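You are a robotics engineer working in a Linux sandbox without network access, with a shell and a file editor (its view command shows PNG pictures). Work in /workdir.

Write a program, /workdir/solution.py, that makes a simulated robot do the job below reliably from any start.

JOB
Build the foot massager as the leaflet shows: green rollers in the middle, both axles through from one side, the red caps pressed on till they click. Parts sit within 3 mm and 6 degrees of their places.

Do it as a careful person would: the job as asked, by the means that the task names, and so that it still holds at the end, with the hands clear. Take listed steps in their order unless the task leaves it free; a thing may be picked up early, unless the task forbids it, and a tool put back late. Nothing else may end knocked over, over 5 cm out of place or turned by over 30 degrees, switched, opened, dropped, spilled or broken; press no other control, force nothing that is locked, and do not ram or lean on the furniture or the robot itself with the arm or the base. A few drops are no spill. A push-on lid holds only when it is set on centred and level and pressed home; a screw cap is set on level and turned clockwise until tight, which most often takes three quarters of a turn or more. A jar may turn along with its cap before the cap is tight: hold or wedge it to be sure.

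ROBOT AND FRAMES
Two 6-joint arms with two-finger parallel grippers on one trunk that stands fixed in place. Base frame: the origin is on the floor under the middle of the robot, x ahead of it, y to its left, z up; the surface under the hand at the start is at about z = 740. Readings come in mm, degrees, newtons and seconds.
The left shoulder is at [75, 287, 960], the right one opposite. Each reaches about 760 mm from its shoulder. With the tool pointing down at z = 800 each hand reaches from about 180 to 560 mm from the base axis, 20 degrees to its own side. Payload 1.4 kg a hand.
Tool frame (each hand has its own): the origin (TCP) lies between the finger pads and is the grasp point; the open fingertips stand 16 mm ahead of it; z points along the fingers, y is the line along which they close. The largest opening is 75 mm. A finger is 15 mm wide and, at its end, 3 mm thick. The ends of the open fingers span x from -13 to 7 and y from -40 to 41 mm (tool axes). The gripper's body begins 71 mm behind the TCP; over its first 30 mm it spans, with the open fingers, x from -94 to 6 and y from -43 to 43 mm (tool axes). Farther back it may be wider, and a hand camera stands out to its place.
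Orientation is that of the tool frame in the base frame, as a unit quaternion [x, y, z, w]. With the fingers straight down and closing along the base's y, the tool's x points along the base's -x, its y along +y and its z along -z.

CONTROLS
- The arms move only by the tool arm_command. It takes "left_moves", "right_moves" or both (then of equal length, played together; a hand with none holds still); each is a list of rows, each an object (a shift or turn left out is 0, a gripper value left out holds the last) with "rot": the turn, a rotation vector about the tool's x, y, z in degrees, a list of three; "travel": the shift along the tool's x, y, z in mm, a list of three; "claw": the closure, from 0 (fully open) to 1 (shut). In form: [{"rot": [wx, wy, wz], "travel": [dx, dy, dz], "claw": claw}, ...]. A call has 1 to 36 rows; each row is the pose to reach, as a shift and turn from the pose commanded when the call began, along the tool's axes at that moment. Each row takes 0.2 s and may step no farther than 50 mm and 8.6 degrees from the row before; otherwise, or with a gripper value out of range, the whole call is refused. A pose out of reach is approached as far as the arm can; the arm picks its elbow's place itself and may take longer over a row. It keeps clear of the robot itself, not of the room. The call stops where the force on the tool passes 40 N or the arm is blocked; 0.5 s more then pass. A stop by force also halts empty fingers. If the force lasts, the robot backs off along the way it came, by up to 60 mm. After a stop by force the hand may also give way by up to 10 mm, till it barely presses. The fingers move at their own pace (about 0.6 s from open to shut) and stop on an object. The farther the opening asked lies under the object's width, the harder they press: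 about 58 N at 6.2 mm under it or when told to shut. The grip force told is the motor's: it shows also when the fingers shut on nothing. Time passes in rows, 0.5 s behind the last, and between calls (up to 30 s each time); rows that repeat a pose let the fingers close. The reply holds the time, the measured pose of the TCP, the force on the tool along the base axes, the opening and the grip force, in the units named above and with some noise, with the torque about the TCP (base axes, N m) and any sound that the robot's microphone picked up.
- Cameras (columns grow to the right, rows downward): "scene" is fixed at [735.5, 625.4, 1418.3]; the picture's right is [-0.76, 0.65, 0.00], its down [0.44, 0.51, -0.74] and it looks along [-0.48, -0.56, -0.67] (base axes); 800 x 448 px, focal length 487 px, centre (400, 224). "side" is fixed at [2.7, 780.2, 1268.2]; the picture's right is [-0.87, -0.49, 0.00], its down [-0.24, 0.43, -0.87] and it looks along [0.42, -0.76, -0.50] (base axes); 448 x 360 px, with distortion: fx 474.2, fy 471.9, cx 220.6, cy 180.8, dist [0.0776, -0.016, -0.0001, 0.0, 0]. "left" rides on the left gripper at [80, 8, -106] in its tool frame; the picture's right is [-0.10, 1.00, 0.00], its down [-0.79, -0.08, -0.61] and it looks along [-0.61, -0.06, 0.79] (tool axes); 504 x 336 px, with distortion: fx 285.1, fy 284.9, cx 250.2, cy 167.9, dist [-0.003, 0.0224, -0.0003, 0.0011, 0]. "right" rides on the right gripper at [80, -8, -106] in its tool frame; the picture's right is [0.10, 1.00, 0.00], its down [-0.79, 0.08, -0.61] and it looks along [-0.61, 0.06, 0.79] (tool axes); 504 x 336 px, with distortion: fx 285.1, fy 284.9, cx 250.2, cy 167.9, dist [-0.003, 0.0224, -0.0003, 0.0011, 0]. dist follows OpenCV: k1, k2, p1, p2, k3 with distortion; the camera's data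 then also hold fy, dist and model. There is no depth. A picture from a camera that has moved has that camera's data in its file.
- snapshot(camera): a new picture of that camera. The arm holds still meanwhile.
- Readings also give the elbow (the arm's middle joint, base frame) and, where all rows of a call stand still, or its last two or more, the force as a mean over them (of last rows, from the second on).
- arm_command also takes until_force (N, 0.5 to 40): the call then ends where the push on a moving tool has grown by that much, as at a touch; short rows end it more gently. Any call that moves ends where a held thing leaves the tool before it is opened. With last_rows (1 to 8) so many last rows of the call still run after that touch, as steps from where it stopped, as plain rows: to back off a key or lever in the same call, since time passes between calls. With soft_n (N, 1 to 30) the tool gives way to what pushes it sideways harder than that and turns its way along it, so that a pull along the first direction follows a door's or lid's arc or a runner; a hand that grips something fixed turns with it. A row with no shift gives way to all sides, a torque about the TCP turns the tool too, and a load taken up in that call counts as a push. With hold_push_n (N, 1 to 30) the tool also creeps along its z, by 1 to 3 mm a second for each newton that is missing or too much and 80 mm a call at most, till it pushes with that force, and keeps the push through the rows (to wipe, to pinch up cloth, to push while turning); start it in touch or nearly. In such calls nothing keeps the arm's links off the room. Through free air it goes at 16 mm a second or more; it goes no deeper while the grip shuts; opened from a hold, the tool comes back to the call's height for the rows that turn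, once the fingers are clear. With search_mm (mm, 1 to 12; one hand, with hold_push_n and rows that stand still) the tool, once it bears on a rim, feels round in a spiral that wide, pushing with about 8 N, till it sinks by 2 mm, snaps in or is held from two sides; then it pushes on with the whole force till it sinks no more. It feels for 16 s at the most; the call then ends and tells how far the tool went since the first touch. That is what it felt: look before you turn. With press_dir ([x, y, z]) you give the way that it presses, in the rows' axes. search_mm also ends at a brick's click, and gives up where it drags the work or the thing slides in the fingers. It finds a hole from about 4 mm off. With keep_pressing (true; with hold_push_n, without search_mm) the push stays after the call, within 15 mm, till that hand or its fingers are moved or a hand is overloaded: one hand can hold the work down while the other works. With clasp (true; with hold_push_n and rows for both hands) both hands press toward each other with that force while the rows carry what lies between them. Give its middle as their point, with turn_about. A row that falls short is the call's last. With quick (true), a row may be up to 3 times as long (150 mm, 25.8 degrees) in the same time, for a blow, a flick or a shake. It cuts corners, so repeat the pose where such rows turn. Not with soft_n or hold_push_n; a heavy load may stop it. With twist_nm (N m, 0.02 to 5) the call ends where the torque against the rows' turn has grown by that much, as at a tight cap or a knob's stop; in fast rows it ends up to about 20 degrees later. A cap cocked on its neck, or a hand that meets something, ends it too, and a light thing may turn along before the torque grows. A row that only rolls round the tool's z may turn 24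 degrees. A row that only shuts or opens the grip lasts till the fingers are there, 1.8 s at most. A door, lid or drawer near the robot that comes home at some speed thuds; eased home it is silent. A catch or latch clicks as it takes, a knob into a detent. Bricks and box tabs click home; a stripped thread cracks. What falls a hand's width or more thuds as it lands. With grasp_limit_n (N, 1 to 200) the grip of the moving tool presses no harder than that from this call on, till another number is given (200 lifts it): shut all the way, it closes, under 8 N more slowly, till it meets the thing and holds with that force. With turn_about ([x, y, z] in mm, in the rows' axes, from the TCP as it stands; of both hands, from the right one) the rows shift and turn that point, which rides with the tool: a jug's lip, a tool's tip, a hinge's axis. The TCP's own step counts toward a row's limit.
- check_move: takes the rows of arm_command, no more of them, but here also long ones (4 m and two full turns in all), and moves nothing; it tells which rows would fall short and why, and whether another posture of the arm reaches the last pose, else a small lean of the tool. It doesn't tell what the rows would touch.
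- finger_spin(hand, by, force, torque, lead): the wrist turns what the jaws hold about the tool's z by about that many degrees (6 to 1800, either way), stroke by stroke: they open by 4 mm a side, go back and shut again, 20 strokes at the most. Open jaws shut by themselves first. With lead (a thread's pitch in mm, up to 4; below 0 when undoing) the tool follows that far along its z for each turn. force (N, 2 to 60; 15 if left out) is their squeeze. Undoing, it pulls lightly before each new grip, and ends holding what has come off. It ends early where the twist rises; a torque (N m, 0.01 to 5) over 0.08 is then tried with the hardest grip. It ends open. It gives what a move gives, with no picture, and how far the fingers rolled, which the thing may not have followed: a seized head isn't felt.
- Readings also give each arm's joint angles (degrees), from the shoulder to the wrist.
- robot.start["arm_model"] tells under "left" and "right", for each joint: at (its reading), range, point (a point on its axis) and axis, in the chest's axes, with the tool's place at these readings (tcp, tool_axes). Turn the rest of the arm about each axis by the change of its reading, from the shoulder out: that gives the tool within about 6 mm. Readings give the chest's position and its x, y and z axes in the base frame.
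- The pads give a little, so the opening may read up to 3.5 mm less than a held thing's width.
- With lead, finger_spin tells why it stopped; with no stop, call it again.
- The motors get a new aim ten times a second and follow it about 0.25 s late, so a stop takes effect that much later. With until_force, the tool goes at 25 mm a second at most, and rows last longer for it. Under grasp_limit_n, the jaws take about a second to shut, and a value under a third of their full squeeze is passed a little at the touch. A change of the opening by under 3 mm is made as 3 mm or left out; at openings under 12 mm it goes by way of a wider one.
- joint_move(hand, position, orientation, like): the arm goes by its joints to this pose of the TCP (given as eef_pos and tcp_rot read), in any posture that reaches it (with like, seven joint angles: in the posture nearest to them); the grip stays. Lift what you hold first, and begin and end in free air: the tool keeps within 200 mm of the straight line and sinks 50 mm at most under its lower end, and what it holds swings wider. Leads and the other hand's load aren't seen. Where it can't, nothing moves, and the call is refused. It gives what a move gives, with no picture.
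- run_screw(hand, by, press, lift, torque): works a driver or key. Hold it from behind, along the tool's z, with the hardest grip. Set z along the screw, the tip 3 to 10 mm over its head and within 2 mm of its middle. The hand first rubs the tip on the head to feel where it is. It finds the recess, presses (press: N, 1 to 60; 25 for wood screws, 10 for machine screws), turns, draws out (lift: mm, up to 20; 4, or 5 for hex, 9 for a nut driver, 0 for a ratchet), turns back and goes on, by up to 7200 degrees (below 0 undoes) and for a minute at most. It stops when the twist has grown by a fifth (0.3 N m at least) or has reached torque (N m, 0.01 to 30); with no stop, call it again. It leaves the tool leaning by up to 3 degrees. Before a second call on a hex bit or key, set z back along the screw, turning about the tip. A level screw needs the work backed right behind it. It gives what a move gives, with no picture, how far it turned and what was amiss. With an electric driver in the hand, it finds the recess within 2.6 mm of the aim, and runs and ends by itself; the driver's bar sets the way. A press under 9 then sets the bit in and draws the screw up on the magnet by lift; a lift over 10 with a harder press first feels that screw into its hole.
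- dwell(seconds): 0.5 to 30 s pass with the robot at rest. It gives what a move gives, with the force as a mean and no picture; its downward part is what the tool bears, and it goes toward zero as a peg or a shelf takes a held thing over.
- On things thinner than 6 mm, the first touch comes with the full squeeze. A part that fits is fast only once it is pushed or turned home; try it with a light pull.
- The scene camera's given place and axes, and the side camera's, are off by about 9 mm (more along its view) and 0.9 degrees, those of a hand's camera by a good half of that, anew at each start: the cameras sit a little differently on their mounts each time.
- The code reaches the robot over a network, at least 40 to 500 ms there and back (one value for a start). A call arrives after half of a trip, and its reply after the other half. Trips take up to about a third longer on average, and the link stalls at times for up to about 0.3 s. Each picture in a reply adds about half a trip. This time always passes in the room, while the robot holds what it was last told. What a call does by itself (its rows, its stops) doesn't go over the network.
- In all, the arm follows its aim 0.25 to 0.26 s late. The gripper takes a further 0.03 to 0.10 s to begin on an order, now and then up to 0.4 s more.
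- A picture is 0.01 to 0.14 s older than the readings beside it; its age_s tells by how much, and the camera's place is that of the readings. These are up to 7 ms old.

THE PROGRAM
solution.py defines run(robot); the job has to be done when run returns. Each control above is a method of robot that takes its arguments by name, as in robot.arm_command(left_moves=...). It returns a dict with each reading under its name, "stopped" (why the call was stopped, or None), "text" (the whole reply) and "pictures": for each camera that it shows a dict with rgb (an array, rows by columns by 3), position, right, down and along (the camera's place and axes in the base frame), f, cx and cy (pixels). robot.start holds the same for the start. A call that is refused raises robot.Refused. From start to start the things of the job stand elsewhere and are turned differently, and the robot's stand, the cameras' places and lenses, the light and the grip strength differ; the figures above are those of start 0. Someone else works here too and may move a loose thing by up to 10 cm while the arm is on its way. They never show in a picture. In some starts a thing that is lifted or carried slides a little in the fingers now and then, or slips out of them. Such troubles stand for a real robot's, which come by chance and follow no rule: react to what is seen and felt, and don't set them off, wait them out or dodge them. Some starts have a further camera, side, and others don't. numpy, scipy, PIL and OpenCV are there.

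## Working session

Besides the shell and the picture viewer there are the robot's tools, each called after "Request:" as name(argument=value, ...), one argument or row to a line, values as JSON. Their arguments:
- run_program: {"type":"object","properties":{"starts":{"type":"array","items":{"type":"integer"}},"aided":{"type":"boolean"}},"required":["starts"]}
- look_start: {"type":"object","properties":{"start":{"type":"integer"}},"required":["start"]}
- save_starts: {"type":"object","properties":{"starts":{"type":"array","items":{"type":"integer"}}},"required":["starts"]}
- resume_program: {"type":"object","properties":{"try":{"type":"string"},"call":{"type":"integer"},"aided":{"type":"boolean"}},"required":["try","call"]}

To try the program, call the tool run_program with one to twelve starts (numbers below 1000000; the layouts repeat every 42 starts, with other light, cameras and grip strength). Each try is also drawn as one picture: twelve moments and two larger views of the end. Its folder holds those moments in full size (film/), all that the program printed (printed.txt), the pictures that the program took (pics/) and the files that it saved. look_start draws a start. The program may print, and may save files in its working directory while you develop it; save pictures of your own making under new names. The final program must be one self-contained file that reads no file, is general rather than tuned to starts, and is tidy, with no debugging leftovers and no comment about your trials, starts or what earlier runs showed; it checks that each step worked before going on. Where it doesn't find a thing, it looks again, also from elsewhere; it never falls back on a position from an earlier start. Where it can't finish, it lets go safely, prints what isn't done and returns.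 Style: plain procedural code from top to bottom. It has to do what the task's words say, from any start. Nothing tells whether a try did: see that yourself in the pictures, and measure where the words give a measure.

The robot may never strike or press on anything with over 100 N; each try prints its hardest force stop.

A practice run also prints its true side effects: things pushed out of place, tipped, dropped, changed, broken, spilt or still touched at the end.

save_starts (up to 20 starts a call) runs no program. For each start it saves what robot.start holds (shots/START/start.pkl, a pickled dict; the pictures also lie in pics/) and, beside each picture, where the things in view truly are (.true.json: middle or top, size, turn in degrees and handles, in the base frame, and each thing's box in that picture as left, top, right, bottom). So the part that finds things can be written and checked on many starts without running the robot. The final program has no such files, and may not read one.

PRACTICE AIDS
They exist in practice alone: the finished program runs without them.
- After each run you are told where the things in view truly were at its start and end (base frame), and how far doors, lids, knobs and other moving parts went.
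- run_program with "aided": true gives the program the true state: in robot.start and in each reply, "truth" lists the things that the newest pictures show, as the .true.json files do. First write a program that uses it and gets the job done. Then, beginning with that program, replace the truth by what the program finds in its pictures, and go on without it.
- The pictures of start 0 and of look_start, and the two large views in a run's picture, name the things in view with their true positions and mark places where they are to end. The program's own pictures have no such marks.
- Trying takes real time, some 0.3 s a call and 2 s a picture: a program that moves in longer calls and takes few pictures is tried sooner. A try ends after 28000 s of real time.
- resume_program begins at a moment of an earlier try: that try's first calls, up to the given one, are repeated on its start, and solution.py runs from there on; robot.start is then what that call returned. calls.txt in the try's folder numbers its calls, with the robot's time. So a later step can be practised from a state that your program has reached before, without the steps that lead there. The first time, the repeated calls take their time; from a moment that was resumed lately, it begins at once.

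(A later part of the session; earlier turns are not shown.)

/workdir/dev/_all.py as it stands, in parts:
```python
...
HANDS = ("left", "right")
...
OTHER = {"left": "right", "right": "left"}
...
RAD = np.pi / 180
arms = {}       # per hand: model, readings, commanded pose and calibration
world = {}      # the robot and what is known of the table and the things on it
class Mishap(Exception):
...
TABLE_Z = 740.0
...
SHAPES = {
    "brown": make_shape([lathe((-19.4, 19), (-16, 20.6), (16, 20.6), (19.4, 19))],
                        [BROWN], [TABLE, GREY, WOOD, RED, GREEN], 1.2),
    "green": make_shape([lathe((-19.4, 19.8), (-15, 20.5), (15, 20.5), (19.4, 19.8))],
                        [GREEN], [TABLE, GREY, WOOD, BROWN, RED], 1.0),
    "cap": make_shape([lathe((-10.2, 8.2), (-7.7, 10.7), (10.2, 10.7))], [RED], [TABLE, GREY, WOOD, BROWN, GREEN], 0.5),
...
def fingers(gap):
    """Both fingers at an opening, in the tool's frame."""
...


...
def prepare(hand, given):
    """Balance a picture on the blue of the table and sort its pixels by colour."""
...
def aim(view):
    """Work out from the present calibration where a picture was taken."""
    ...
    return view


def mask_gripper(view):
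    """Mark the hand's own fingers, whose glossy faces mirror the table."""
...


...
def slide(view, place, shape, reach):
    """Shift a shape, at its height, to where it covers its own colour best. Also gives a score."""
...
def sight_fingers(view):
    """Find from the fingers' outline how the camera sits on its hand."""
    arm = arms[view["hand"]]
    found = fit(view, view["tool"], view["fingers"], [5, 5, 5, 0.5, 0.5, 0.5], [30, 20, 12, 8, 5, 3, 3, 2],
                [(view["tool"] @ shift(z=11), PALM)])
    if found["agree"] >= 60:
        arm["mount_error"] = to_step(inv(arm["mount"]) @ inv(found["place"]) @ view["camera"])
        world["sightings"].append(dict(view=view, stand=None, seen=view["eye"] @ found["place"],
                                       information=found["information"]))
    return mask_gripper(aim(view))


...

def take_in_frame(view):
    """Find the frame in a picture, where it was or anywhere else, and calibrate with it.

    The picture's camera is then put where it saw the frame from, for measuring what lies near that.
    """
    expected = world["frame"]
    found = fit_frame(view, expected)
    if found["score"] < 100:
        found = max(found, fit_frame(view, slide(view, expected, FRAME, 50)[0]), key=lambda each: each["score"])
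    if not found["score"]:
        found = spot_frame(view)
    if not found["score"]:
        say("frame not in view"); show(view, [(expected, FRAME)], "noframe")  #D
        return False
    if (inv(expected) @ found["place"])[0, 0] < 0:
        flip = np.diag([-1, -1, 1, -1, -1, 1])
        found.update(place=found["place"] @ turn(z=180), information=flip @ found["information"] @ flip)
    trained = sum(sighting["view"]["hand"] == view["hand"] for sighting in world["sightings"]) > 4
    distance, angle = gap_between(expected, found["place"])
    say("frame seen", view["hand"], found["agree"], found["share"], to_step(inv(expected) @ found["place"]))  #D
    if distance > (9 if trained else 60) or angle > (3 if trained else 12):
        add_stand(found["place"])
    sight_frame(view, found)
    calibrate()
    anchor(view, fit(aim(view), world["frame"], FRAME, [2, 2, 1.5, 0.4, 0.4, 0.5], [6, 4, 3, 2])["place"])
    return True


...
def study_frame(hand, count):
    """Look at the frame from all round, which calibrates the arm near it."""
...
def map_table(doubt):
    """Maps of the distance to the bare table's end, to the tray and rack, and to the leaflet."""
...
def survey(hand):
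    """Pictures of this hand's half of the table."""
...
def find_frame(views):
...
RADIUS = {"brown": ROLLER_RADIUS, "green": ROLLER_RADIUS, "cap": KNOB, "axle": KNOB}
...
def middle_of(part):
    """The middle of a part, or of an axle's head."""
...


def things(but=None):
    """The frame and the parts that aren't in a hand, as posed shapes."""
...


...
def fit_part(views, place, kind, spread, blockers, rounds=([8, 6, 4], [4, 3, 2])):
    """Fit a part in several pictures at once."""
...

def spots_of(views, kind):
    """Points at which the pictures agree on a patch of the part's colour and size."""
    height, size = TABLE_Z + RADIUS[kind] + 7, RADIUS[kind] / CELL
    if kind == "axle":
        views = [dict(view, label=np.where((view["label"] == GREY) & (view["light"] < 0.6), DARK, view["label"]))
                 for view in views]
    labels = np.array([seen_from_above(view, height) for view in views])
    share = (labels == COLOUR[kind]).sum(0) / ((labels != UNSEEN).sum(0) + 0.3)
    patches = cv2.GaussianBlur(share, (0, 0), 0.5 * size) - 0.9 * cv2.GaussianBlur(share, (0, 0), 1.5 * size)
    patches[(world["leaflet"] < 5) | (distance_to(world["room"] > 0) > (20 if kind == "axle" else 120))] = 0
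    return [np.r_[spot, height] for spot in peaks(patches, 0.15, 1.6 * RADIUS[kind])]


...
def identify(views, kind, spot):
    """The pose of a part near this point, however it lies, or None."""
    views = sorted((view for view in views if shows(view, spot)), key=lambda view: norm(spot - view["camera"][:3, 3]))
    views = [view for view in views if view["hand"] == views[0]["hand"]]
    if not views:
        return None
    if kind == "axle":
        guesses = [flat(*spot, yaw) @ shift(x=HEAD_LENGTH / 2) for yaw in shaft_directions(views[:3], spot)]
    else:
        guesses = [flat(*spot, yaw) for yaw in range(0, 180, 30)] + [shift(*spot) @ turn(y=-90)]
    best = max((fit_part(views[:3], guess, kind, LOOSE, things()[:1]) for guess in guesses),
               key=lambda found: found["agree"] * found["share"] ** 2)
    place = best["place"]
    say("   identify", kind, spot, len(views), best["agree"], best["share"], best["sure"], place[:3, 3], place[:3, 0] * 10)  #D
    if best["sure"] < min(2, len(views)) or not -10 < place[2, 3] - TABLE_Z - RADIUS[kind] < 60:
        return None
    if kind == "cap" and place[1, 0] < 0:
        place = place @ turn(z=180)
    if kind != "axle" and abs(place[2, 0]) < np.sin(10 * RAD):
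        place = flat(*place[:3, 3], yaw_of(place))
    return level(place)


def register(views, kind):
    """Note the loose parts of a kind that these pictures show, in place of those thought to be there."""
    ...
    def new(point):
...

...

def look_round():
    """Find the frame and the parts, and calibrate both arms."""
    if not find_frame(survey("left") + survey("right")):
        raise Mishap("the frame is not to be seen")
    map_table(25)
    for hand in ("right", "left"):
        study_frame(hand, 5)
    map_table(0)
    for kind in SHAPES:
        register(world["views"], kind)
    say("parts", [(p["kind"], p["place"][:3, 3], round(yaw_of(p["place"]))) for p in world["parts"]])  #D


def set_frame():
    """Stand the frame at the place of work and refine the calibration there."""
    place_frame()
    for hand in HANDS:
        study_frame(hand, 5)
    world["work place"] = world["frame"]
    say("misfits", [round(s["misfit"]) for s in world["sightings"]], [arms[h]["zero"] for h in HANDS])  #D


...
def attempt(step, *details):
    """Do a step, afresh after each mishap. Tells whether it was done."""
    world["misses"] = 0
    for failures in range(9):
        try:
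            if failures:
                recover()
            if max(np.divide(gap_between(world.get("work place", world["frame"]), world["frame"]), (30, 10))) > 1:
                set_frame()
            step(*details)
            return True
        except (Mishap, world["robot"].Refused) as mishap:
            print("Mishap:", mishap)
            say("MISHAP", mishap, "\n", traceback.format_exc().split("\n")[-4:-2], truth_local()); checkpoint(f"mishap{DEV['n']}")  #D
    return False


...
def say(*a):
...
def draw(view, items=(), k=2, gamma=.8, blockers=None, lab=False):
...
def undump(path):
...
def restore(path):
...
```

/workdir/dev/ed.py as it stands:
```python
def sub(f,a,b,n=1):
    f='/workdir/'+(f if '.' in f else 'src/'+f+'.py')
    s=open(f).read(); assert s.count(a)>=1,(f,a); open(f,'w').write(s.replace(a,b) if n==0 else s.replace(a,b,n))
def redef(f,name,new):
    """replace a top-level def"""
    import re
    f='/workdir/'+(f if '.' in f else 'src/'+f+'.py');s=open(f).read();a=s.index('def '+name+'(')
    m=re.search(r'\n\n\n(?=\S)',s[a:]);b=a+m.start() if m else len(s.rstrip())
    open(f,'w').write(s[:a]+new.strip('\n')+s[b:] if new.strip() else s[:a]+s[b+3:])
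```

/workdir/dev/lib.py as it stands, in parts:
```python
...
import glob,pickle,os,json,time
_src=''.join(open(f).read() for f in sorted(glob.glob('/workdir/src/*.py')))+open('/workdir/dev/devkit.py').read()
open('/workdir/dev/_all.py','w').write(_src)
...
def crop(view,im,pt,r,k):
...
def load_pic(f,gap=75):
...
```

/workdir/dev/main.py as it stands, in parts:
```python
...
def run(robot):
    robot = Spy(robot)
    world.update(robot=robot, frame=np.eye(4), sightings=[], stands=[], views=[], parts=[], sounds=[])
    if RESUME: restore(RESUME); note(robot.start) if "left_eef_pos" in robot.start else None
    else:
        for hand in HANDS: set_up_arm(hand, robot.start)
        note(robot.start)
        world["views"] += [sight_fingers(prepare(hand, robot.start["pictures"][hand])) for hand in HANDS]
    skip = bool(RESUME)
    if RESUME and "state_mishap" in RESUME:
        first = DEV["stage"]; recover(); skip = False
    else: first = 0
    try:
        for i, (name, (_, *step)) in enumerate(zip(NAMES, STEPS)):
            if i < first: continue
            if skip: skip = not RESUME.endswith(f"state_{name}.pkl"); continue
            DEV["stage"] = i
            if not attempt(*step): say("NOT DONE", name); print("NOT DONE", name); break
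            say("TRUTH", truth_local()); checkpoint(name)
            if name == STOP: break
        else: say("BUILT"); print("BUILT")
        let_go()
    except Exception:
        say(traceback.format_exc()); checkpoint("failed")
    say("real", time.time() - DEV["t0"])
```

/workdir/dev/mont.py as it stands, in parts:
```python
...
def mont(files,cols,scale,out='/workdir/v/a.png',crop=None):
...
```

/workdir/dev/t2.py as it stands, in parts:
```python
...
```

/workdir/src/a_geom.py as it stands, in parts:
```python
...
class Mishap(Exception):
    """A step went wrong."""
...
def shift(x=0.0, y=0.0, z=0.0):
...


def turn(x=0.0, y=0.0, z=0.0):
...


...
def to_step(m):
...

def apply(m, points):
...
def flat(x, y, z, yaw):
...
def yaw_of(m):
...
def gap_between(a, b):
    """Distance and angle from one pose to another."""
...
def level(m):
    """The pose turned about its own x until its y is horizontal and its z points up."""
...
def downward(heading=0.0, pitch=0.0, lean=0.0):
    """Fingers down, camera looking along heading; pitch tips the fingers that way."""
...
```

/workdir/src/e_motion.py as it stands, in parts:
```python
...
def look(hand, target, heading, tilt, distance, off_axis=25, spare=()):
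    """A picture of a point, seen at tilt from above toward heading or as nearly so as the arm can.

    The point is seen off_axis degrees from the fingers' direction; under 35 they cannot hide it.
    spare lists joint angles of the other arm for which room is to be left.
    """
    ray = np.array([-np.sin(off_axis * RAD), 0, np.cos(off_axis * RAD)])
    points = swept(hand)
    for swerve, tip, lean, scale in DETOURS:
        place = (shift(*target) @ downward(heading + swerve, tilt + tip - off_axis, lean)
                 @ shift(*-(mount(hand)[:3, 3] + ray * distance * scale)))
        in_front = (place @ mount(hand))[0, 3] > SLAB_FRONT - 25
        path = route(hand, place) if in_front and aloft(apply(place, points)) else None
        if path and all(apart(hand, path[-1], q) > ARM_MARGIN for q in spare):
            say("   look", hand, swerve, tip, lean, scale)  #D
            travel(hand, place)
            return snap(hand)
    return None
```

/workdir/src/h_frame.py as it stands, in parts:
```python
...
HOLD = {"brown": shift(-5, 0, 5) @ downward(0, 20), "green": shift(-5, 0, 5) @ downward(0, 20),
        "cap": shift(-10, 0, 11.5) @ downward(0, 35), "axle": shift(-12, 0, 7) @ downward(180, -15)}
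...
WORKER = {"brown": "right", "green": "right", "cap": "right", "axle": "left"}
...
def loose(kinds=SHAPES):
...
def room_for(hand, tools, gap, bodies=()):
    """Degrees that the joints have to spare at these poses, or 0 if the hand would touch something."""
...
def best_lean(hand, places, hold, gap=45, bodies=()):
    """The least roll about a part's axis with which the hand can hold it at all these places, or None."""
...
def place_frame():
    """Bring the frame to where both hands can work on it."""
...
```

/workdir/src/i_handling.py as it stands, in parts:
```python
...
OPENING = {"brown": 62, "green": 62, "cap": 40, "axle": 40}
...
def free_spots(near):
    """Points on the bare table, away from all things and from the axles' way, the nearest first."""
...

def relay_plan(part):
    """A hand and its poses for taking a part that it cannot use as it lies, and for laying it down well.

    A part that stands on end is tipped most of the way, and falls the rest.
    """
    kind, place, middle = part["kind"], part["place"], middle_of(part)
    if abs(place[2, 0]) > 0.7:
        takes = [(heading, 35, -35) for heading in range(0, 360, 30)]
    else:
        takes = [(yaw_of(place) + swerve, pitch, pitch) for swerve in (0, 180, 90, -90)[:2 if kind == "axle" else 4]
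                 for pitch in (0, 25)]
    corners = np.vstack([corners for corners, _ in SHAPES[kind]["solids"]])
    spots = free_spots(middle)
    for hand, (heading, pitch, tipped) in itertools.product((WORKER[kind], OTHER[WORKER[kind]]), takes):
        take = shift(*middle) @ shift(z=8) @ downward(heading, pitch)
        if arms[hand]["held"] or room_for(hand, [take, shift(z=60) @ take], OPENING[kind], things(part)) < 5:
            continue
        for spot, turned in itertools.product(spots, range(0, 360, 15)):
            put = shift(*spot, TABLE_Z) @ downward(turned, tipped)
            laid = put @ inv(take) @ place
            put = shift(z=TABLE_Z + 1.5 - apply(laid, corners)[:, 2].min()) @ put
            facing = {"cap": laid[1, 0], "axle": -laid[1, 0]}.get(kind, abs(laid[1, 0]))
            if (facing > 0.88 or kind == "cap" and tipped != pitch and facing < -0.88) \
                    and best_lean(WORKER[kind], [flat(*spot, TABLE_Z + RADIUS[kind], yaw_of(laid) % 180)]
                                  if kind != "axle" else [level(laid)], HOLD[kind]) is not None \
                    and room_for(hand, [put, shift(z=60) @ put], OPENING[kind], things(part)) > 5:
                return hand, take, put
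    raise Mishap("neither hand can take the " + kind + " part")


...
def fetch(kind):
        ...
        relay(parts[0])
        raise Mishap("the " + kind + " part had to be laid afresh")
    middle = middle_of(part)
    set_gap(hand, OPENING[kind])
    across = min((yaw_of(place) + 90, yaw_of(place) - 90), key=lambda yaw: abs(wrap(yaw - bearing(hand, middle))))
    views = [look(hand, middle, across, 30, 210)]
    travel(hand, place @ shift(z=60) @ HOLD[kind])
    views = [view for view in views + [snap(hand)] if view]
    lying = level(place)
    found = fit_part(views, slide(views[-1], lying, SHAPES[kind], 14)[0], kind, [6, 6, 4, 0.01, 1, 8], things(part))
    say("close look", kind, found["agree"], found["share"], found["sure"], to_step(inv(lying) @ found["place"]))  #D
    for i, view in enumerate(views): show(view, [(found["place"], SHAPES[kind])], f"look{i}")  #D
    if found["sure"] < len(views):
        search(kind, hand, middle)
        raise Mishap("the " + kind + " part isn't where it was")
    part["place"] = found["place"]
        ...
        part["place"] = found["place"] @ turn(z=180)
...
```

```bash
cd /workdir; cat > /tmp/e2.py <<'E'
import sys; sys.path.insert(0,'/workdir/dev')
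from ed import *
sub('g_parts','''def spots_of(views, kind):''','''def refit(views, part):
    """Fit a loose part in close pictures, starting from several guesses near where it was thought to lie."""
    kind, spread = part["kind"], [6, 6, 4, 0.01, 1, 8]
    yaws = (0, 3, -3) if kind == "axle" else (0, 15, -15)
    guesses = [slide(view, level(part["place"]) @ turn(z=yaw), SHAPES[kind], reach)[0]
               for view in views for reach in (12, 32) for yaw in yaws]
    best = max((fit_part(views, guess, kind, spread, things(part)) for guess in guesses),
               key=lambda found: found["agree"] * found["share"])
    return fit_part(views, best["place"], kind, spread, things(part))


def spots_of(views, kind):''')
E
python3 /tmp/e2.py; cat > /tmp/t1.py <<'E'
import sys,re; sys.path.insert(0,'/workdir/dev')
from lib import *
ims=[]
for d in sorted(glob.glob('/workdir/runs/038*')):
    log=open(d+'/log.txt').read()
    for m in re.finditer(r'\[(\d+) \d+s\] close look (\w+) (\d+) ([\d.]+) (\d)',log):
        n,kind=int(m[1]),m[2]
        hand=WORKER[kind]
        restore(d+'/state_placed.pkl')
        dumps=[f for f in sorted(glob.glob(d+'/d*_*.pkl')) if int(os.path.basename(f)[1:4])<n]
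        if dumps: undump(dumps[-1])
        pics=sorted(glob.glob(d+f'/pics/*_{hand}.png'))
        pics=[p for p in pics if int(os.path.basename(p)[:3])<=n][-2:]
        views=[load_pic(p,OPENING[kind]) for p in pics]
        at=(views[-1]['tool']@inv(HOLD[kind])@shift(z=-60))[:3,3]
        if not loose([kind]): print(d[-8:],n,kind,'none'); continue
        part=min(loose([kind]),key=lambda p:norm(p['place'][:3,3]-at))
        lying=level(part['place'])
        old=fit_part(views, slide(views[-1], lying, SHAPES[kind], 14)[0], kind, [6, 6, 4, 0.01, 1, 8], things(part))
        t=time.time();new=refit(views,part);t=time.time()-t
        print(d[-8:],n,kind,m[3],m[4],m[5],'| old',old['agree'],round(old['share'],2),old['sure'],'| new',new['agree'],round(new['share'],2),new['sure'],to_step(inv(old['place'])@new['place']),round(norm(part['place'][:3,3]-at)),round(t,1))
        if m[5]!='2' or new['sure']<2 or gap_between(old['place'],new['place'])[0]>2:
            ims+=[crop(v,draw(v,[(new['place'],SHAPES[kind])]),new['place'][:3,3],70,2) for v in views]
mont(ims,6,1)
E
python3 /tmp/t1.py
```

```text
_start11 125 brown 137 0.83 2 | old 0 0.0 0 | new 0 0.0 0 [-1.08 -6.15  0.    0.    0.    0.  ] 266 0.1
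_start11 161 brown 136 0.83 2 | old 116 0.99 2 | new 116 0.99 2 [-0.01  0.06  0.03  0.    0.4   0.28] 71 0.5
_start11 197 green 167 0.99 2 | old 126 0.9 2 | new 127 0.9 2 [-0.05  0.06  0.05 -0.05 -0.42 -0.14] 76 0.5
_start11 233 axle 313 0.98 2 | old 29 0.35 0 | new 16 0.84 1 [-20.69  16.47  -0.04   0.    -0.03   2.71] 390 0.3
_start11 366 brown 138 0.85 2 | old 0 0.0 0 | new 0 0.0 0 [0. 0. 0. 0. 0. 0.] 320 0.1
_start11 407 brown 154 0.91 2 | old 6 0.15 0 | new 40 1.0 1 [ -5.55 -15.09   7.97   0.02   0.18  -2.57] 342 0.3
_start11 443 green 137 0.80 2 | old 25 0.71 1 | new 38 1.0 1 [-7.51 -0.24  7.32  0.11 -0.79 15.42] 391 0.4
_start11 600 axle 316 0.98 2 | old 270 0.97 2 | new 270 0.97 2 [ 0.08 -0.21  0.47  0.02  0.16  0.05] 56 0.7
_start11 708 cap 89 1.00 2 | old 33 0.97 2 | new 34 1.0 2 [-0.03  0.05  0.06  0.01 -0.16  0.37] 214 0.4
_start11 762 cap 88 0.99 2 | old 40 1.0 1 | new 40 1.0 1 [ 0.14  0.23  0.39  0.    0.02 -0.07] 88 0.2
_start15 91 brown 155 0.93 2 | old 0 0.0 0 | new 0 0.0 0 [-0. -0.  0.  0.  0.  0.] 235 0.1
_start15 127 brown 144 0.88 2 | old 47 0.87 1 | new 47 0.87 1 [ 0.2   0.27 -0.33  0.   -0.04  0.43] 248 0.4
_start15 161 green 165 0.99 2 | old 126 0.92 2 | new 125 0.91 2 [-0.07  0.02  0.05  0.   -0.4  -0.21] 70 0.5
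_start15 198 axle 311 0.97 2 | old 0 0.0 0 | new 25 0.83 1 [ 17.21 -33.95   2.2    0.01  -0.07   0.54] 411 0.3
_start15 348 brown 119 0.80 1 | old 0 0.0 0 | new 0 0.0 0 [ 0.  0.  0.  0. -0. -0.] 262 0.1
_start15 366 brown 133 0.83 2 | old 0 0.0 0 | new 0 0.0 0 [-0.  0.  0.  0.  0.  0.] 262 0.1
_start15 402 brown 154 0.93 2 | old 103 0.98 2 | new 103 0.98 2 [ 0.03  0.02 -0.02  0.02  0.21 -0.02] 144 0.5
_start15 435 green 167 0.98 2 | old 0 0.0 0 | new 37 1.0 1 [ 7.18  2.81  3.17 -0.    0.17  1.8 ] 368 0.2
_start21 91 brown 134 0.78 2 | old 0 0.0 0 | new 0 0.0 0 [0. 0. 0. 0. 0. 0.] 198 0.1
_start21 128 brown 138 0.83 2 | old 26 1.0 1 | new 27 1.0 1 [-0.13  0.15  0.23  0.01 -0.05  1.19] 253 0.3
_start21 161 green 165 0.95 2 | old 123 0.92 2 | new 123 0.92 2 [-0.03  0.02  0.03 -0.    0.07  0.  ] 73 0.5
_start21 196 axle 299 0.95 2 | old 0 0.0 0 | new 40 0.83 1 [  7.18 -78.83   0.14  -0.01  -0.75  -0.3 ] 403 0.3
_start21 267 brown 120 0.76 1 | old 0 0.0 0 | new 0 0.0 0 [-0.  0.  0.  0.  0.  0.] 269 0.1
_start21 285 brown 136 0.84 2 | old 0 0.0 0 | new 0 0.0 0 [ 0.  0.  0.  0.  0. -0.] 266 0.1
_start21 324 brown 153 0.89 2 | old 52 1.0 1 | new 52 1.0 1 [1.33 0.81 1.18 0.   0.04 1.39] 311 0.3
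_start21 361 green 170 0.96 2 | old 38 1.0 1 | new 40 1.0 1 [ 4.05  2.39  2.24 -0.   -0.06  1.74] 434 0.3
_start21 401 axle 310 0.97 2 | old 315 0.94 2 | new 314 0.94 2 [ 0.08 -0.02  0.46 -0.02 -0.03  0.01] 52 0.8
_start21 513 cap 88 0.97 2 | old 0 0.0 0 | new 0 0.0 0 [ 0.  0.  0.  0.  0. -0.] 146 0.1
_start21 572 cap 90 0.99 2 | old 49 0.95 1 | new 49 0.95 1 [ 0.    0.01  0.01 -0.    0.16  0.02] 43 0.4
_start23 91 brown 80 0.55 1 | old 0 0.0 0 | new 0 0.0 0 [0. 0. 0. 0. 0. 0.] 161 0.1
_start23 105 brown 120 0.74 2 | old 55 0.89 1 | new 55 0.9 1 [-0.76 -3.78 -3.   -0.02 -0.09  1.04] 165 0.3
_start28 90 brown 139 0.84 2 | old 0 0.0 0 | new 0 0.0 0 [-0.  0.  0.  0.  0.  0.] 193 0.1
_start28 130 brown 138 0.85 2 | old 46 0.87 1 | new 46 0.87 1 [ 0.01 -0.02 -0.01 -0.   -0.18  0.03] 263 0.4
_start28 166 green 166 0.99 2 | old 126 0.9 2 | new 126 0.9 2 [-0.03  0.02  0.03 -0.   -0.37 -0.04] 72 0.5
_start28 202 axle 304 0.96 2 | old 16 0.21 0 | new 75 0.94 1 [  2.86 -29.91   3.13  -0.    -0.52  -0.29] 395 0.3
_start28 273 brown 66 0.42 0 | old 0 0.0 0 | new 0 0.0 0 [ 0. -0.  0.  0.  0.  0.] 264 0.1
_start28 291 brown 131 0.82 2 | old 0 0.0 0 | new 0 0.0 0 [ 0.  0.  0.  0.  0. -0.] 258 0.1
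_start28 326 brown 147 0.89 2 | old 45 0.92 1 | new 46 0.94 1 [ 0.36 -0.07 -0.8  -0.    0.04  0.4 ] 405 0.3
_start28 360 green 166 0.98 2 | old 0 0.0 0 | new 34 1.0 1 [ 5.67  1.75  0.62  0.    0.12 -0.18] 376 0.3
_start28 406 axle 308 0.97 2 | old 319 0.94 2 | new 315 0.94 2 [ 0.13  0.03  0.3   0.   -0.2  -0.06] 54 0.8
_start28 513 cap 88 0.99 2 | old 0 0.0 0 | new 0 0.0 0 [ 0. -0.  0.  0.  0.  0.] 175 0.1
_start28 569 cap 87 0.98 2 | old 42 0.93 1 | new 42 0.93 1 [-0.29 -0.31 -0.53  0.   -0.05  0.41] 100 0.3Traceback (most recent call last):
  File "/tmp/t1.py", line 14, in <module>
    views=[load_pic(p,OPENING[kind]) for p in pics]
           ~~~~~~~~^^^^^^^^^^^^^^^^^
  File "/workdir/dev/lib.py", line 19, in load_pic
    arms[h]['gap']=gap;C=given_camera(p)@inv(arms[h]['mount']);arms[h]['q']=joints_for(h,arms[h]['base']@C)+arms[h]['zero']
                                                                            ~~~~~~~~~~~~~~~~~~~~~~~~~~~~~~~^~~~~~~~~~~~~~~~
TypeError: unsupported operand type(s) for +: 'NoneType' and 'float'
```

```bash
cd /workdir; head -8 runs/038_start15/calls.txt; grep -n snapshot runs/038_start15/calls.txt | sed -n '30,40p'; ls runs/038_start15/pics | grep png | sed -n '34,44p'
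```

```text
1 2.7 s arm_command
2 6.2 s arm_command
3 6.6 s snapshot
4 10.6 s arm_command
5 11.0 s snapshot
6 13.9 s arm_command
7 14.3 s snapshot
8 17.5 s arm_command
77:77 178.9 s snapshot
79:79 183.4 s snapshot
81:81 187.8 s snapshot
83:83 192.3 s snapshot
85:85 196.4 s snapshot
89:89 207.4 s snapshot
91:91 213.5 s snapshot
100:100 229.6 s snapshot
120:120 260.2 s snapshot
122:122 262.9 s snapshot
125:125 268.1 s snapshot
098_right.png
101_right.png
103_right.png
105_right.png
108_right.png
113_right.png
115_right.png
125_right.png
148_right.png
150_right.png
153_right.png
```

```bash
cd /workdir; python3 - <<'E'
s=open('/tmp/t1.py').read()
s=s.replace("""        pics=sorted(glob.glob(d+f'/pics/*_{hand}.png'))
        pics=[p for p in pics if int(os.path.basename(p)[:3])<=n][-2:]
""","""        pics=pics_upto(d,n)[-2:]
""")
open('/tmp/t1.py','w').write(s)
open('/workdir/dev/lib.py','a').write('''
def pics_upto(d,n):
    """the snapshot files of a run up to call n"""
    pics=sorted((p for p in glob.glob(d+'/pics/*.png') if not os.path.basename(p).startswith('000')),key=lambda p:int(os.path.basename(p).split('_')[0]))
    k=sum('snapshot' in l and int(l.split()[0])<=n for l in open(d+'/calls.txt'))
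    return pics[:k]
''')
E
python3 /tmp/t1.py
```

```text
_start11 125 brown 137 0.83 2 | old 138 0.83 2 | new 137 0.83 2 [-0.11  0.03  0.12  0.09  0.72 -0.27] 5 0.5
_start11 161 brown 136 0.83 2 | old 137 0.84 2 | new 136 0.83 2 [-0.12  0.02  0.16  0.09  0.44 -0.01] 3 0.4
_start11 197 green 167 0.99 2 | old 167 0.99 2 | new 166 0.98 2 [ 0.02  0.   -0.   -0.   -0.13  0.02] 1 0.5
_start11 233 axle 313 0.98 2 | old 312 0.97 2 | new 311 0.97 2 [ 0.13 -0.08  0.21  0.    0.02  0.01] 1 0.7
_start11 366 brown 138 0.85 2 | old 138 0.85 2 | new 136 0.83 2 [-0.21  0.17  0.28  0.11  0.58  0.11] 2 0.5
_start11 407 brown 154 0.91 2 | old 154 0.91 2 | new 152 0.9 2 [-0.09  0.    0.18  0.02  0.18 -0.23] 2 0.5
_start11 443 green 137 0.80 2 | old 137 0.8 2 | new 148 0.89 2 [ 0.75 -0.43 -0.6   0.12 -3.46  2.32] 4 0.5
_start11 600 axle 316 0.98 2 | old 315 0.98 2 | new 312 0.98 2 [ 0.12 -0.13  0.57  0.03  0.24  0.07] 1 0.7
_start11 708 cap 89 1.00 2 | old 89 1.0 2 | new 89 1.0 2 [-0.02  0.01  0.03 -0.    0.07  0.08] 2 0.4
_start11 762 cap 88 0.99 2 | old 88 0.99 2 | new 88 0.98 2 [-0.02  0.    0.04 -0.    0.05 -0.02] 5 0.4
_start15 91 brown 155 0.93 2 | old 152 0.92 2 | new 152 0.91 2 [-0.04  0.    0.1   0.    0.06 -0.07] 5 0.5
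_start15 127 brown 144 0.88 2 | old 144 0.88 2 | new 146 0.89 2 [-0.03  0.01  0.02  0.03 -0.17 -0.1 ] 3 0.5
_start15 161 green 165 0.99 2 | old 165 0.99 2 | new 166 0.99 2 [ 0.04 -0.01 -0.03  0.   -0.28  0.01] 2 0.5
_start15 198 axle 311 0.97 2 | old 312 0.97 2 | new 310 0.96 2 [ 0.12 -0.14  0.57 -0.    0.26  0.08] 1 0.7
_start15 348 brown 119 0.80 1 | old 119 0.8 1 | new 128 0.82 2 [-0.32  0.39  0.76 -0.    0.58 -1.11] 5 0.5
_start15 366 brown 133 0.83 2 | old 133 0.83 2 | new 135 0.84 2 [-0.01 -0.05  0.04 -0.    0.05  0.14] 2 0.6
_start15 402 brown 154 0.93 2 | old 154 0.93 2 | new 153 0.92 2 [-0.04 -0.02  0.08  0.    0.1  -0.05] 3 0.5
_start15 435 green 167 0.98 2 | old 167 0.98 2 | new 169 0.99 2 [-0.02  0.    0.12 -0.05 -0.12  0.02] 2 0.5
_start21 91 brown 134 0.78 2 | old 137 0.78 2 | new 134 0.77 2 [-0.35  0.01  0.47  0.    0.16 -1.26] 6 0.5
_start21 128 brown 138 0.83 2 | old 138 0.83 2 | new 138 0.83 2 [-0.05 -0.    0.05  0.02  0.21 -0.07] 5 0.5
_start21 161 green 165 0.95 2 | old 165 0.95 2 | new 163 0.94 2 [ 0.01 -0.01  0.01  0.   -0.17  0.05] 3 0.5
_start21 196 axle 299 0.95 2 | old 299 0.95 2 | new 302 0.96 2 [ 0.12 -0.16  0.56  0.    0.24  0.09] 2 0.8
_start21 267 brown 120 0.76 1 | old 120 0.76 1 | new 133 0.79 2 [-0.64 -0.39  0.97  0.    0.42 -0.03] 3 0.5
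_start21 285 brown 136 0.84 2 | old 136 0.84 2 | new 136 0.84 2 [-0.04 -0.    0.06 -0.    0.21  0.03] 2 0.5
_start21 324 brown 153 0.89 2 | old 153 0.89 2 | new 154 0.89 2 [-0.01  0.03  0.    0.04  0.25 -0.06] 4 0.5
_start21 361 green 170 0.96 2 | old 170 0.96 2 | new 169 0.96 2 [ 0.   -0.01  0.02  0.02 -0.11  0.  ] 2 0.5
_start21 401 axle 310 0.97 2 | old 310 0.97 2 | new 313 0.97 2 [ 0.09 -0.12  0.36  0.03  0.13  0.06] 2 0.7
_start21 513 cap 88 0.97 2 | old 88 0.97 2 | new 88 0.97 2 [-0.04  0.02  0.05 -0.    0.17 -0.04] 4 0.4
_start21 572 cap 90 0.99 2 | old 90 0.99 2 | new 90 0.99 2 [-0.01  0.    0.01  0.   -0.04 -0.03] 5 0.4
_start23 91 brown 80 0.55 1 | old 120 0.74 2 | new 124 0.74 2 [-0.25  0.31  0.8   0.   -0.45  0.76] 4 0.5
_start23 105 brown 120 0.74 2 | old 113 0.71 2 | new 118 0.72 2 [-0.29  0.37  0.62 -0.   -0.3   0.06] 9 0.5
_start28 90 brown 139 0.84 2 | old 137 0.83 2 | new 139 0.84 2 [ 0.01 -0.06  0.04 -0.01 -0.15  0.08] 4 0.5
_start28 130 brown 138 0.85 2 | old 141 0.86 2 | new 135 0.83 2 [ 0.01  0.09 -0.03  0.04 -0.18  0.15] 3 0.5
_start28 166 green 166 0.99 2 | old 166 0.99 2 | new 165 0.98 2 [ 0.08 -0.03 -0.05  0.   -0.5   0.18] 3 0.5
_start28 202 axle 304 0.96 2 | old 304 0.96 2 | new 305 0.96 2 [ 0.05 -0.07  0.29 -0.    0.1   0.02] 1 0.6
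_start28 273 brown 66 0.42 0 | old 67 0.42 0 | new 138 0.84 2 [-11.76   1.85  10.24   0.    -0.07  -1.09] 2 0.5
_start28 291 brown 131 0.82 2 | old 131 0.82 2 | new 134 0.84 2 [-0.2  -0.01  0.12 -0.    0.29  0.03] 2 0.6
_start28 326 brown 147 0.89 2 | old 147 0.89 2 | new 147 0.89 2 [-0.05  0.    0.06 -0.    0.2  -0.05] 3 0.5
_start28 360 green 166 0.98 2 | old 166 0.98 2 | new 166 0.98 2 [ 0.01 -0.03  0.02 -0.04 -0.32  0.07] 1 0.5
_start28 406 axle 308 0.97 2 | old 309 0.97 2 | new 311 0.97 2 [-0.02 -0.06  0.25  0.    0.11  0.03] 1 0.7
_start28 513 cap 88 0.99 2 | old 88 0.99 2 | new 88 0.99 2 [ 0.    0.01  0.01 -0.   -0.07  0.13] 2 0.4
_start28 569 cap 87 0.98 2 | old 87 0.98 2 | new 88 0.99 2 [-0.1   0.06  0.2   0.    0.11  0.08] 3 0.4
_start37 90 brown 0 0.00 0 | old 0 0.0 0 | new 57 0.35 0 [-10.5   12.53   2.88  -0.    -0.07  -3.2 ] 3 0.3
_start37 104 brown 128 0.80 2 | old 8 0.1 0 | new 131 0.82 2 [-17.13  12.11  -2.72  -0.01  -0.09  -2.74] 39 0.3
_start37 148 brown 130 0.85 2 | old 130 0.85 2 | new 129 0.86 2 [-0.04  0.01 -0.03 -0.02 -0.14 -0.02] 2 0.4
_start37 181 green 0 0.00 0 | old 0 0.0 0 | new 164 0.98 2 [-18.48  11.24   2.5   -0.     0.94   0.21] 2 0.4
_start37 198 green 161 0.98 2 | old 161 0.98 2 | new 161 0.98 2 [ 0.1  -0.03 -0.08 -0.   -0.75  0.17] 3 0.4
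_start37 267 axle none
_start37 335 brown 132 0.84 2 | old 133 0.84 2 | new 131 0.81 2 [-0.    0.06 -0.02  0.   -0.19 -0.2 ] 4 0.5
_start37 373 brown 28 0.21 0 | old 29 0.21 0 | new 153 0.88 2 [ 2.24 19.61 -7.12  0.   -0.76  0.6 ] 2 0.6
_start37 391 brown 145 0.89 2 | old 145 0.89 2 | new 142 0.86 2 [-0.05 -0.02  0.1   0.   -0.28 -0.1 ] 4 0.5
_start37 431 green 14 0.18 0 | old 14 0.18 0 | new 176 0.97 2 [-2.56 23.24 -2.93 -0.   -0.37  3.21] 3 0.4
_start37 449 green 165 1.00 2 | old 165 1.0 2 | new 163 0.99 2 [ 0.08 -0.03 -0.05  0.   -0.68  0.08] 3 0.5
_start37 496 axle 310 0.97 2 | old 310 0.97 2 | new 310 0.98 2 [ 0.01 -0.03  0.14 -0.01  0.06  0.01] 2 0.7
_start37 559 cap 19 0.36 0 | old 18 0.34 0 | new 35 1.0 1 [38.37  5.43  7.2   0.    0.95  3.24] 3 0.2
_start37 572 cap 86 1.00 2 | old 0 0.0 0 | new 85 1.0 2 [38.2  12.68 14.18  0.05  0.41  7.06] 34 0.2
_start37 626 cap 85 0.98 2 | old 85 0.98 2 | new 85 0.98 2 [ 0.01  0.   -0.    0.   -0.18  0.07] 4 0.4
8_start5 91 brown 126 0.78 2 | old 126 0.78 2 | new 124 0.78 2 [ 0.03  0.1  -0.05  0.    0.06  0.13] 4 0.5
8_start9 90 brown 137 0.81 2 | old 132 0.79 2 | new 132 0.78 2 [-0.45  0.11  0.61  0.01  0.38 -0.49] 5 0.6
8_start9 133 brown 131 0.79 2 | old 131 0.79 2 | new 132 0.8 2 [-0.   -0.01  0.04  0.01  0.16 -0.07] 2 0.5
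8_start9 170 green 167 0.97 2 | old 167 0.97 2 | new 169 0.98 2 [ 0.03 -0.04  0.02 -0.05 -0.52  0.03] 2 0.5
8_start9 202 axle 318 0.97 2 | old 318 0.97 2 | new 315 0.97 2 [ 0.03 -0.09  0.37  0.    0.21  0.07] 2 0.8
```

```bash
cd /workdir; python3 - <<'E'
s=open('/tmp/t1.py').read()
a=s.index('        old=fit_part');
s=s[:a]+'''        new=refit(views,part)
        free=fit_part(views,new['place'],kind,[6,6,4,0.01,6,8],things(part))
        print(d[-8:],n,kind,new['agree'],round(new['share'],2),new['sure'],round(np.degrees(np.arcsin(new['place'][2,0])),1),'|',free['agree'],round(free['share'],2),round(np.degrees(np.arcsin(free['place'][2,0])),1))
'''
open('/tmp/t2.py','w').write(s)
E
python3 /tmp/t2.py | sort -k3,3 | cut -c1-80
```

```text
8_start9 202 axle 315 0.97 2 -1.8 | 318 0.97 -1.7
_start11 233 axle 311 0.97 2 -1.5 | 315 0.97 -1.4
_start11 600 axle 312 0.98 2 -2.0 | 315 0.98 -2.0
_start15 198 axle 310 0.96 2 -1.7 | 311 0.95 -1.7
_start21 196 axle 302 0.96 2 -1.9 | 305 0.96 -1.8
_start21 401 axle 313 0.97 2 -0.9 | 312 0.96 -0.8
_start28 202 axle 305 0.96 2 -1.2 | 309 0.96 -1.1
_start28 406 axle 311 0.97 2 -0.8 | 311 0.97 -0.7
_start37 267 axle none
_start37 496 axle 310 0.98 2 -0.8 | 313 0.98 -0.8
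8_start5 91 brown 124 0.78 2 -0.1 | 123 0.76 -0.0
8_start9 133 brown 132 0.8 2 -0.2 | 131 0.79 -0.2
8_start9 90 brown 132 0.78 2 -0.1 | 137 0.81 0.6
_start11 125 brown 137 0.83 2 -0.7 | 139 0.84 -0.9
_start11 161 brown 136 0.83 2 -0.9 | 135 0.82 -2.3
_start11 366 brown 136 0.83 2 -0.7 | 136 0.83 -1.1
_start11 407 brown 152 0.9 2 -0.4 | 152 0.9 -1.9
_start15 127 brown 146 0.89 2 0.2 | 147 0.9 0.2
_start15 348 brown 128 0.82 2 9.3 | 131 0.83 3.9
_start15 366 brown 135 0.84 2 -0.1 | 133 0.83 -0.2
_start15 402 brown 153 0.92 2 -0.1 | 154 0.93 -0.5
_start15 91 brown 152 0.91 2 -0.1 | 150 0.9 -0.5
_start21 128 brown 138 0.83 2 -0.3 | 138 0.83 -0.6
_start21 267 brown 133 0.79 2 -0.4 | 134 0.79 -1.1
_start21 285 brown 136 0.84 2 -0.5 | 137 0.84 -1.2
_start21 324 brown 154 0.89 2 -0.5 | 154 0.89 -0.9
_start21 91 brown 134 0.77 2 0.2 | 133 0.75 -0.4
_start23 105 brown 118 0.72 2 0.7 | 118 0.72 2.1
_start23 91 brown 124 0.74 2 0.8 | 122 0.74 2.2
_start28 130 brown 135 0.83 2 0.3 | 142 0.86 0.6
_start28 273 brown 138 0.84 2 0.1 | 138 0.84 -0.3
_start28 291 brown 134 0.84 2 -0.4 | 131 0.82 -1.1
_start28 326 brown 147 0.89 2 -0.4 | 146 0.89 -1.2
_start28 90 brown 139 0.84 2 0.4 | 138 0.83 1.0
_start37 104 brown 131 0.82 2 0.1 | 131 0.82 -0.0
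_start37 148 brown 129 0.86 2 0.5 | 128 0.84 1.5
_start37 335 brown 131 0.81 2 0.5 | 130 0.82 1.7
_start37 373 brown 153 0.88 2 0.8 | 154 0.89 1.6
_start37 391 brown 142 0.86 2 0.8 | 144 0.88 1.6
_start37 90 brown 57 0.35 0 0.1 | 54 0.35 2.5
_start11 708 cap 89 1.0 2 -0.1 | 88 0.99 -0.6
_start11 762 cap 88 0.98 2 -0.0 | 87 0.98 -0.2
_start21 513 cap 88 0.97 2 -0.3 | 90 0.99 -1.7
_start21 572 cap 90 0.99 2 0.1 | 90 0.99 0.2
_start28 513 cap 88 0.99 2 0.2 | 88 0.99 0.5
_start28 569 cap 88 0.99 2 -0.0 | 87 0.98 -0.5
_start37 559 cap 35 1.0 1 -1.0 | 76 1.0 -2.4
_start37 572 cap 85 1.0 2 -0.4 | 84 1.0 1.2
_start37 626 cap 85 0.98 2 0.4 | 85 0.98 1.2
8_start9 170 green 169 0.98 2 1.5 | 166 0.97 2.5
_start11 197 green 166 0.98 2 0.3 | 166 0.98 0.5
_start11 443 green 148 0.89 2 -7.9 | 169 0.98 -0.7
_start15 161 green 166 0.99 2 0.7 | 165 0.99 1.1
_start15 435 green 169 0.99 2 0.6 | 169 0.99 0.4
_start21 161 green 163 0.94 2 0.4 | 167 0.96 0.5
_start21 361 green 169 0.96 2 0.3 | 167 0.95 0.3
_start28 166 green 165 0.98 2 1.2 | 166 0.99 2.0
_start28 360 green 166 0.98 2 0.7 | 164 0.97 0.8
_start37 181 green 164 0.98 2 -0.9 | 163 0.98 -1.1
_start37 198 green 161 0.98 2 1.8 | 162 0.98 3.2
_start37 431 green 176 0.97 2 0.4 | 175 0.96 1.9
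_start37 449 green 163 0.99 2 1.6 | 165 1.0 2.7
```

```bash
cd /workdir; cat > /tmp/e3.py <<'E'
import sys; sys.path.insert(0,'/workdir/dev')
from ed import *
redef('g_parts','refit','''
def laid_flat(kind, place, tilt):
    """A roller or a cap that is seen tilted by less than this is taken to lie flat."""
    if kind != "axle" and abs(place[2, 0]) < np.sin(tilt * RAD):
        return flat(*place[:3, 3], yaw_of(place))
    return level(place)


def refit(views, part):
    """Fit a loose part in close pictures, starting from several guesses near where it was thought to lie."""
    kind, blockers = part["kind"], things(part)
    guesses = [slide(view, laid_flat(kind, part["place"], 20) @ turn(z=yaw), SHAPES[kind], reach)[0]
               for view in views for reach in (12, 32) for yaw in ((0, 3, -3) if kind == "axle" else (0, 15, -15))]
    best = max((fit_part(views, guess, kind, [6, 6, 4, 0.01, 1, 8], blockers) for guess in guesses),
               key=lambda found: found["agree"] * found["share"])
    found = fit_part(views, best["place"], kind, [6, 6, 4, 0.01, 6, 8], blockers)
    return dict(found, place=laid_flat(kind, found["place"], 5))
''')
sub('g_parts','''    if kind != "axle" and abs(place[2, 0]) < np.sin(10 * RAD):
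        place = flat(*place[:3, 3], yaw_of(place))
    return level(place)
''','''    return laid_flat(kind, place, 15)
''')
sub('i_handling','''    lying = level(place)
    found = fit_part(views, slide(views[-1], lying, SHAPES[kind], 14)[0], kind, [6, 6, 4, 0.01, 1, 8], things(part))
''','''    lying, found = part["place"], refit(views, part)
''')
sub('e_motion','''    ray = np.array([-np.sin(off_axis * RAD), 0, np.cos(off_axis * RAD)])
''','''    heading += (0, 12, -12, 24, -24)[world["failures"] % 5]
    ray = np.array([-np.sin(off_axis * RAD), 0, np.cos(off_axis * RAD)])
''')
sub('e_motion','''    spare lists joint angles of the other arm for which room is to be left.
''','''    spare lists joint angles of the other arm for which room is to be left. A step that is tried
    again looks from a little elsewhere.
''')
sub('k_main','''    for failures in range(9):
        try:
''','''    for failures in range(9):
        world["failures"] = failures
        try:
''')
# 6 second round
redef('k_main','look_round','''
def look_round():
    """Find the frame and the parts, and calibrate both arms.

    If one arm cannot see the frame, this is done again once the frame has been brought nearer.
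    """
    for _ in range(2):
        if not find_frame(survey("left") + survey("right")):
            raise Mishap("the frame is not to be seen")
        map_table(25)
        for hand in ("right", "left"):
            study_frame(hand, 5)
        map_table(0)
        for kind in SHAPES:
            register(world["views"], kind)
        say("parts", [(p["kind"], p["place"][:3, 3], round(yaw_of(p["place"]))) for p in world["parts"]])  #D
        if all(map(trained, HANDS)):
            return
        place_frame()
        world["views"] = []
''')
sub('f_survey','''    trained = sum(sighting["view"]["hand"] == view["hand"] for sighting in world["sightings"]) > 4
''','')
sub('f_survey','''    if distance > (9 if trained else 60) or angle > (3 if trained else 12):
''','''    if max(np.divide((distance, angle), (9, 3) if trained(view["hand"]) else (60, 12))) > 1:
''')
sub('f_survey','''def take_in_frame(view):''','''def trained(hand):
    """Whether an arm has seen the frame often enough to be calibrated."""
    return sum(sighting["view"]["hand"] == hand for sighting in world["sightings"]) > 4


def take_in_frame(view):''')
E
python3 /tmp/e3.py; for d in runs/03[0-8]*; do echo $d $(awk '/CHECKPOINT studied/{exit} /frame seen left/{l++} /frame seen right/{r++} END{print l+0, r+0}' $d/log.txt); done
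```

```text
runs/030_start37 3 1
runs/031_start37 0 0
runs/032_start37 0 0
runs/033_start37 0 0
runs/034_start37 0 0
runs/035_start37 0 0
runs/036_start37 0 0
runs/037_start14 16 45
runs/038_start11 5 5
runs/038_start15 5 5
runs/038_start21 5 5
runs/038_start23 5 5
runs/038_start28 5 5
runs/038_start37 5 0
runs/038_start5 5 5
runs/038_start9 5 5
```

```bash
cd /workdir; cat > /tmp/e4.py <<'E'
import sys; sys.path.insert(0,'/workdir/dev')
from ed import *
sub('k_main','''    for _ in range(2):
        if not find_frame(''','''    for _ in range(2):
        world["views"] = []
        if not find_frame(''')
sub('k_main','''        place_frame()
        world["views"] = []
''','''        place_frame()
''')
sub('k_main','''    world["views"] += [sight_fingers(prepare(hand, robot.start["pictures"][hand])) for hand in HANDS]
''','''    for hand in HANDS:
        sight_fingers(prepare(hand, robot.start["pictures"][hand]))
''')
sub('dev/main.py','''        world["views"] += [sight_fingers(prepare(hand, robot.start["pictures"][hand])) for hand in HANDS]
''','''        for hand in HANDS: sight_fingers(prepare(hand, robot.start["pictures"][hand]))
''')
sub('dev/main.py','parts=[], sounds=[])','parts=[], sounds=[], failures=0)')
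sub('d_calibration','''    return mask_gripper(aim(view))
''','')
redef('i_handling','relay_plan','''
def takes_of(part):
    """Ways to take a part, the plainest first: the hand's pose, the part's once gripped, and the pitch to lay it with.

    A part that stands on end is tipped most of the way, and falls the rest. One that is taken askew
    turns square to the fingers.
    """
    place, over = part["place"], shift(*middle_of(part)) @ shift(z=8)
    if abs(place[2, 0]) > 0.7:
        return [(over @ downward(heading, 35), place, -35) for heading in range(0, 360, 30)]
    askews, quarters = ((0,), (0, 180)) if part["kind"] == "axle" else ((0, 15, -15, 30, -30), (0, 180, 90, -90))
    return [(over @ downward(yaw_of(place) + askew + quarter, pitch), over @ turn(z=askew) @ inv(over) @ place, pitch)
            for askew, pitch, quarter in itertools.product(askews, (0, 25, 40, 48), quarters)]


def usable(kind, laid):
    """Whether a part that is laid down so will lie about along the axles' way, and within its hand's reach."""
    facing = {"cap": laid[1, 0], "axle": -laid[1, 0]}.get(kind, abs(laid[1, 0]))
    if kind != "axle":
        laid = flat(*laid[:2, 3], TABLE_Z + RADIUS[kind], yaw_of(laid) % 180)
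    return facing > 0.88 and best_lean(WORKER[kind], [level(laid)], HOLD[kind]) is not None


def relay_plan(part):
    """A hand and its poses for taking a part that cannot be used as it lies, and for laying it down well.

    If that cannot be done at once, the part is only brought to where both hands reach it.
    """
    kind = part["kind"]
    corners = np.vstack([corners for corners, _ in SHAPES[kind]["solids"]])
    takes = [(hand, take, place, pitch) for hand in (WORKER[kind], OTHER[WORKER[kind]]) if not arms[hand]["held"]
             for take, place, pitch in takes_of(part)
             if room_for(hand, [take, shift(z=60) @ take], OPENING[kind], things(part)) > 4]
    for well, (hand, take, place, pitch) in itertools.product((True, False), takes[:8]):
        for spot, heading in itertools.product(free_spots(middle_of(part) if well else (350, 0)), range(0, 360, 15)):
            put = shift(*spot, TABLE_Z) @ downward(heading, pitch)
            laid = put @ inv(take) @ place
            put = shift(z=TABLE_Z + 1.5 - apply(laid, corners)[:, 2].min()) @ put
            if (not well or usable(kind, laid)) and fits_on_table(kind, put @ inv(take) @ place) \\
                    and room_for(hand, [put, shift(z=60) @ put], OPENING[kind], things(part)) > 5:
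                return hand, take, put
    raise Mishap("neither hand can take the " + kind + " part")
''')
E
python3 /tmp/e4.py; sed -n '/^def free_spots/,/^def fetch/p' src/i_handling.py
```

```text
def free_spots(near):
    """Points on the bare table, away from all things and from the axles' way, the nearest first."""
    taken = apply(world["frame"], np.vstack([FOOTPRINT, CORRIDOR]))[:, :2]
    room = np.minimum(np.minimum(obstacles(), world["room"]), cKDTree(taken).query(GRID)[0])
    return peaks(np.minimum(room, 60) - norm(GRID - near[:2], axis=2) / 15 + 30 * (room > 25), 25, 45)


def takes_of(part):
    """Ways to take a part, the plainest first: the hand's pose, the part's once gripped, and the pitch to lay it with.

    A part that stands on end is tipped most of the way, and falls the rest. One that is taken askew
    turns square to the fingers.
    """
    place, over = part["place"], shift(*middle_of(part)) @ shift(z=8)
    if abs(place[2, 0]) > 0.7:
        return [(over @ downward(heading, 35), place, -35) for heading in range(0, 360, 30)]
    askews, quarters = ((0,), (0, 180)) if part["kind"] == "axle" else ((0, 15, -15, 30, -30), (0, 180, 90, -90))
    return [(over @ downward(yaw_of(place) + askew + quarter, pitch), over @ turn(z=askew) @ inv(over) @ place, pitch)
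            for askew, pitch, quarter in itertools.product(askews, (0, 25, 40, 48), quarters)]


def usable(kind, laid):
    """Whether a part that is laid down so will lie about along the axles' way, and within its hand's reach."""
    facing = {"cap": laid[1, 0], "axle": -laid[1, 0]}.get(kind, abs(laid[1, 0]))
    if kind != "axle":
        laid = flat(*laid[:2, 3], TABLE_Z + RADIUS[kind], yaw_of(laid) % 180)
    return facing > 0.88 and best_lean(WORKER[kind], [level(laid)], HOLD[kind]) is not None


def relay_plan(part):
    """A hand and its poses for taking a part that cannot be used as it lies, and for laying it down well.

    If that cannot be done at once, the part is only brought to where both hands reach it.
    """
    kind = part["kind"]
    corners = np.vstack([corners for corners, _ in SHAPES[kind]["solids"]])
    takes = [(hand, take, place, pitch) for hand in (WORKER[kind], OTHER[WORKER[kind]]) if not arms[hand]["held"]
             for take, place, pitch in takes_of(part)
             if room_for(hand, [take, shift(z=60) @ take], OPENING[kind], things(part)) > 4]
    for well, (hand, take, place, pitch) in itertools.product((True, False), takes[:8]):
        for spot, heading in itertools.product(free_spots(middle_of(part) if well else (350, 0)), range(0, 360, 15)):
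            put = shift(*spot, TABLE_Z) @ downward(heading, pitch)
            laid = put @ inv(take) @ place
            put = shift(z=TABLE_Z + 1.5 - apply(laid, corners)[:, 2].min()) @ put
            if (not well or usable(kind, laid)) and fits_on_table(kind, put @ inv(take) @ place) \
                    and room_for(hand, [put, shift(z=60) @ put], OPENING[kind], things(part)) > 5:
                return hand, take, put
    raise Mishap("neither hand can take the " + kind + " part")


def put_down(hand):
    """Lay what a hand holds on a free part of the table."""
    held = arms[hand]["held"]
    corners = np.vstack([corners for corners, _ in held["shape"]["solids"]])
    line_of_part = np.linspace(corners.min(0), corners.max(0), 20) * [1, 0, 0]
    room = np.minimum(obstacles(), world["room"])
    for spot, yaw in itertools.product(free_spots(tool(hand)[:3, 3]), (-90, 90, -45, 45, 0, 180, -135, 135)):
        place = flat(*spot, TABLE_Z + RADIUS[held["kind"]] + 2, yaw)
        put, points = place @ inv(held["grip"]), apply(place, line_of_part)
        if on_map(room, points).min() > 8 and clearance(points, things()) > 8 \
                and room_for(hand, [put, shift(z=60) @ put], OPENING[held["kind"]], things()) > 5:
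            travel(hand, shift(z=20) @ put)
            creep(hand, put, 7, 3)
            release(hand, OPENING[held["kind"]], (0, 0, 50))
            return
    raise Mishap("there is no place to lay the " + held["kind"] + " part down")


def relay(part):
    kind = part["kind"]
    hand, take, put = relay_plan(part)
    say("relay", kind, hand, take[:3, 3], take[:3, 2], put[:3, 3], put[:3, 2])  #D
    park(OTHER[hand])
    travel(hand, shift(z=60) @ take)
    set_gap(hand, OPENING[kind])
    settle(hand, shift(z=60) @ take, 2)
    if creep(hand, take, 12) and shut(hand, 2 * RADIUS[kind]):
        forget(part)
        arms[hand]["held"] = dict(kind=kind, shape=SHAPES[kind], grip=inv(take) @ part["place"])
        travel(hand, shift(z=20) @ put)
        creep(hand, put, 7, 3)
    release(hand, OPENING[kind], (0, 0, 50))
    search(kind, WORKER[kind], tool(hand)[:3, 3])


def fetch(kind):
```

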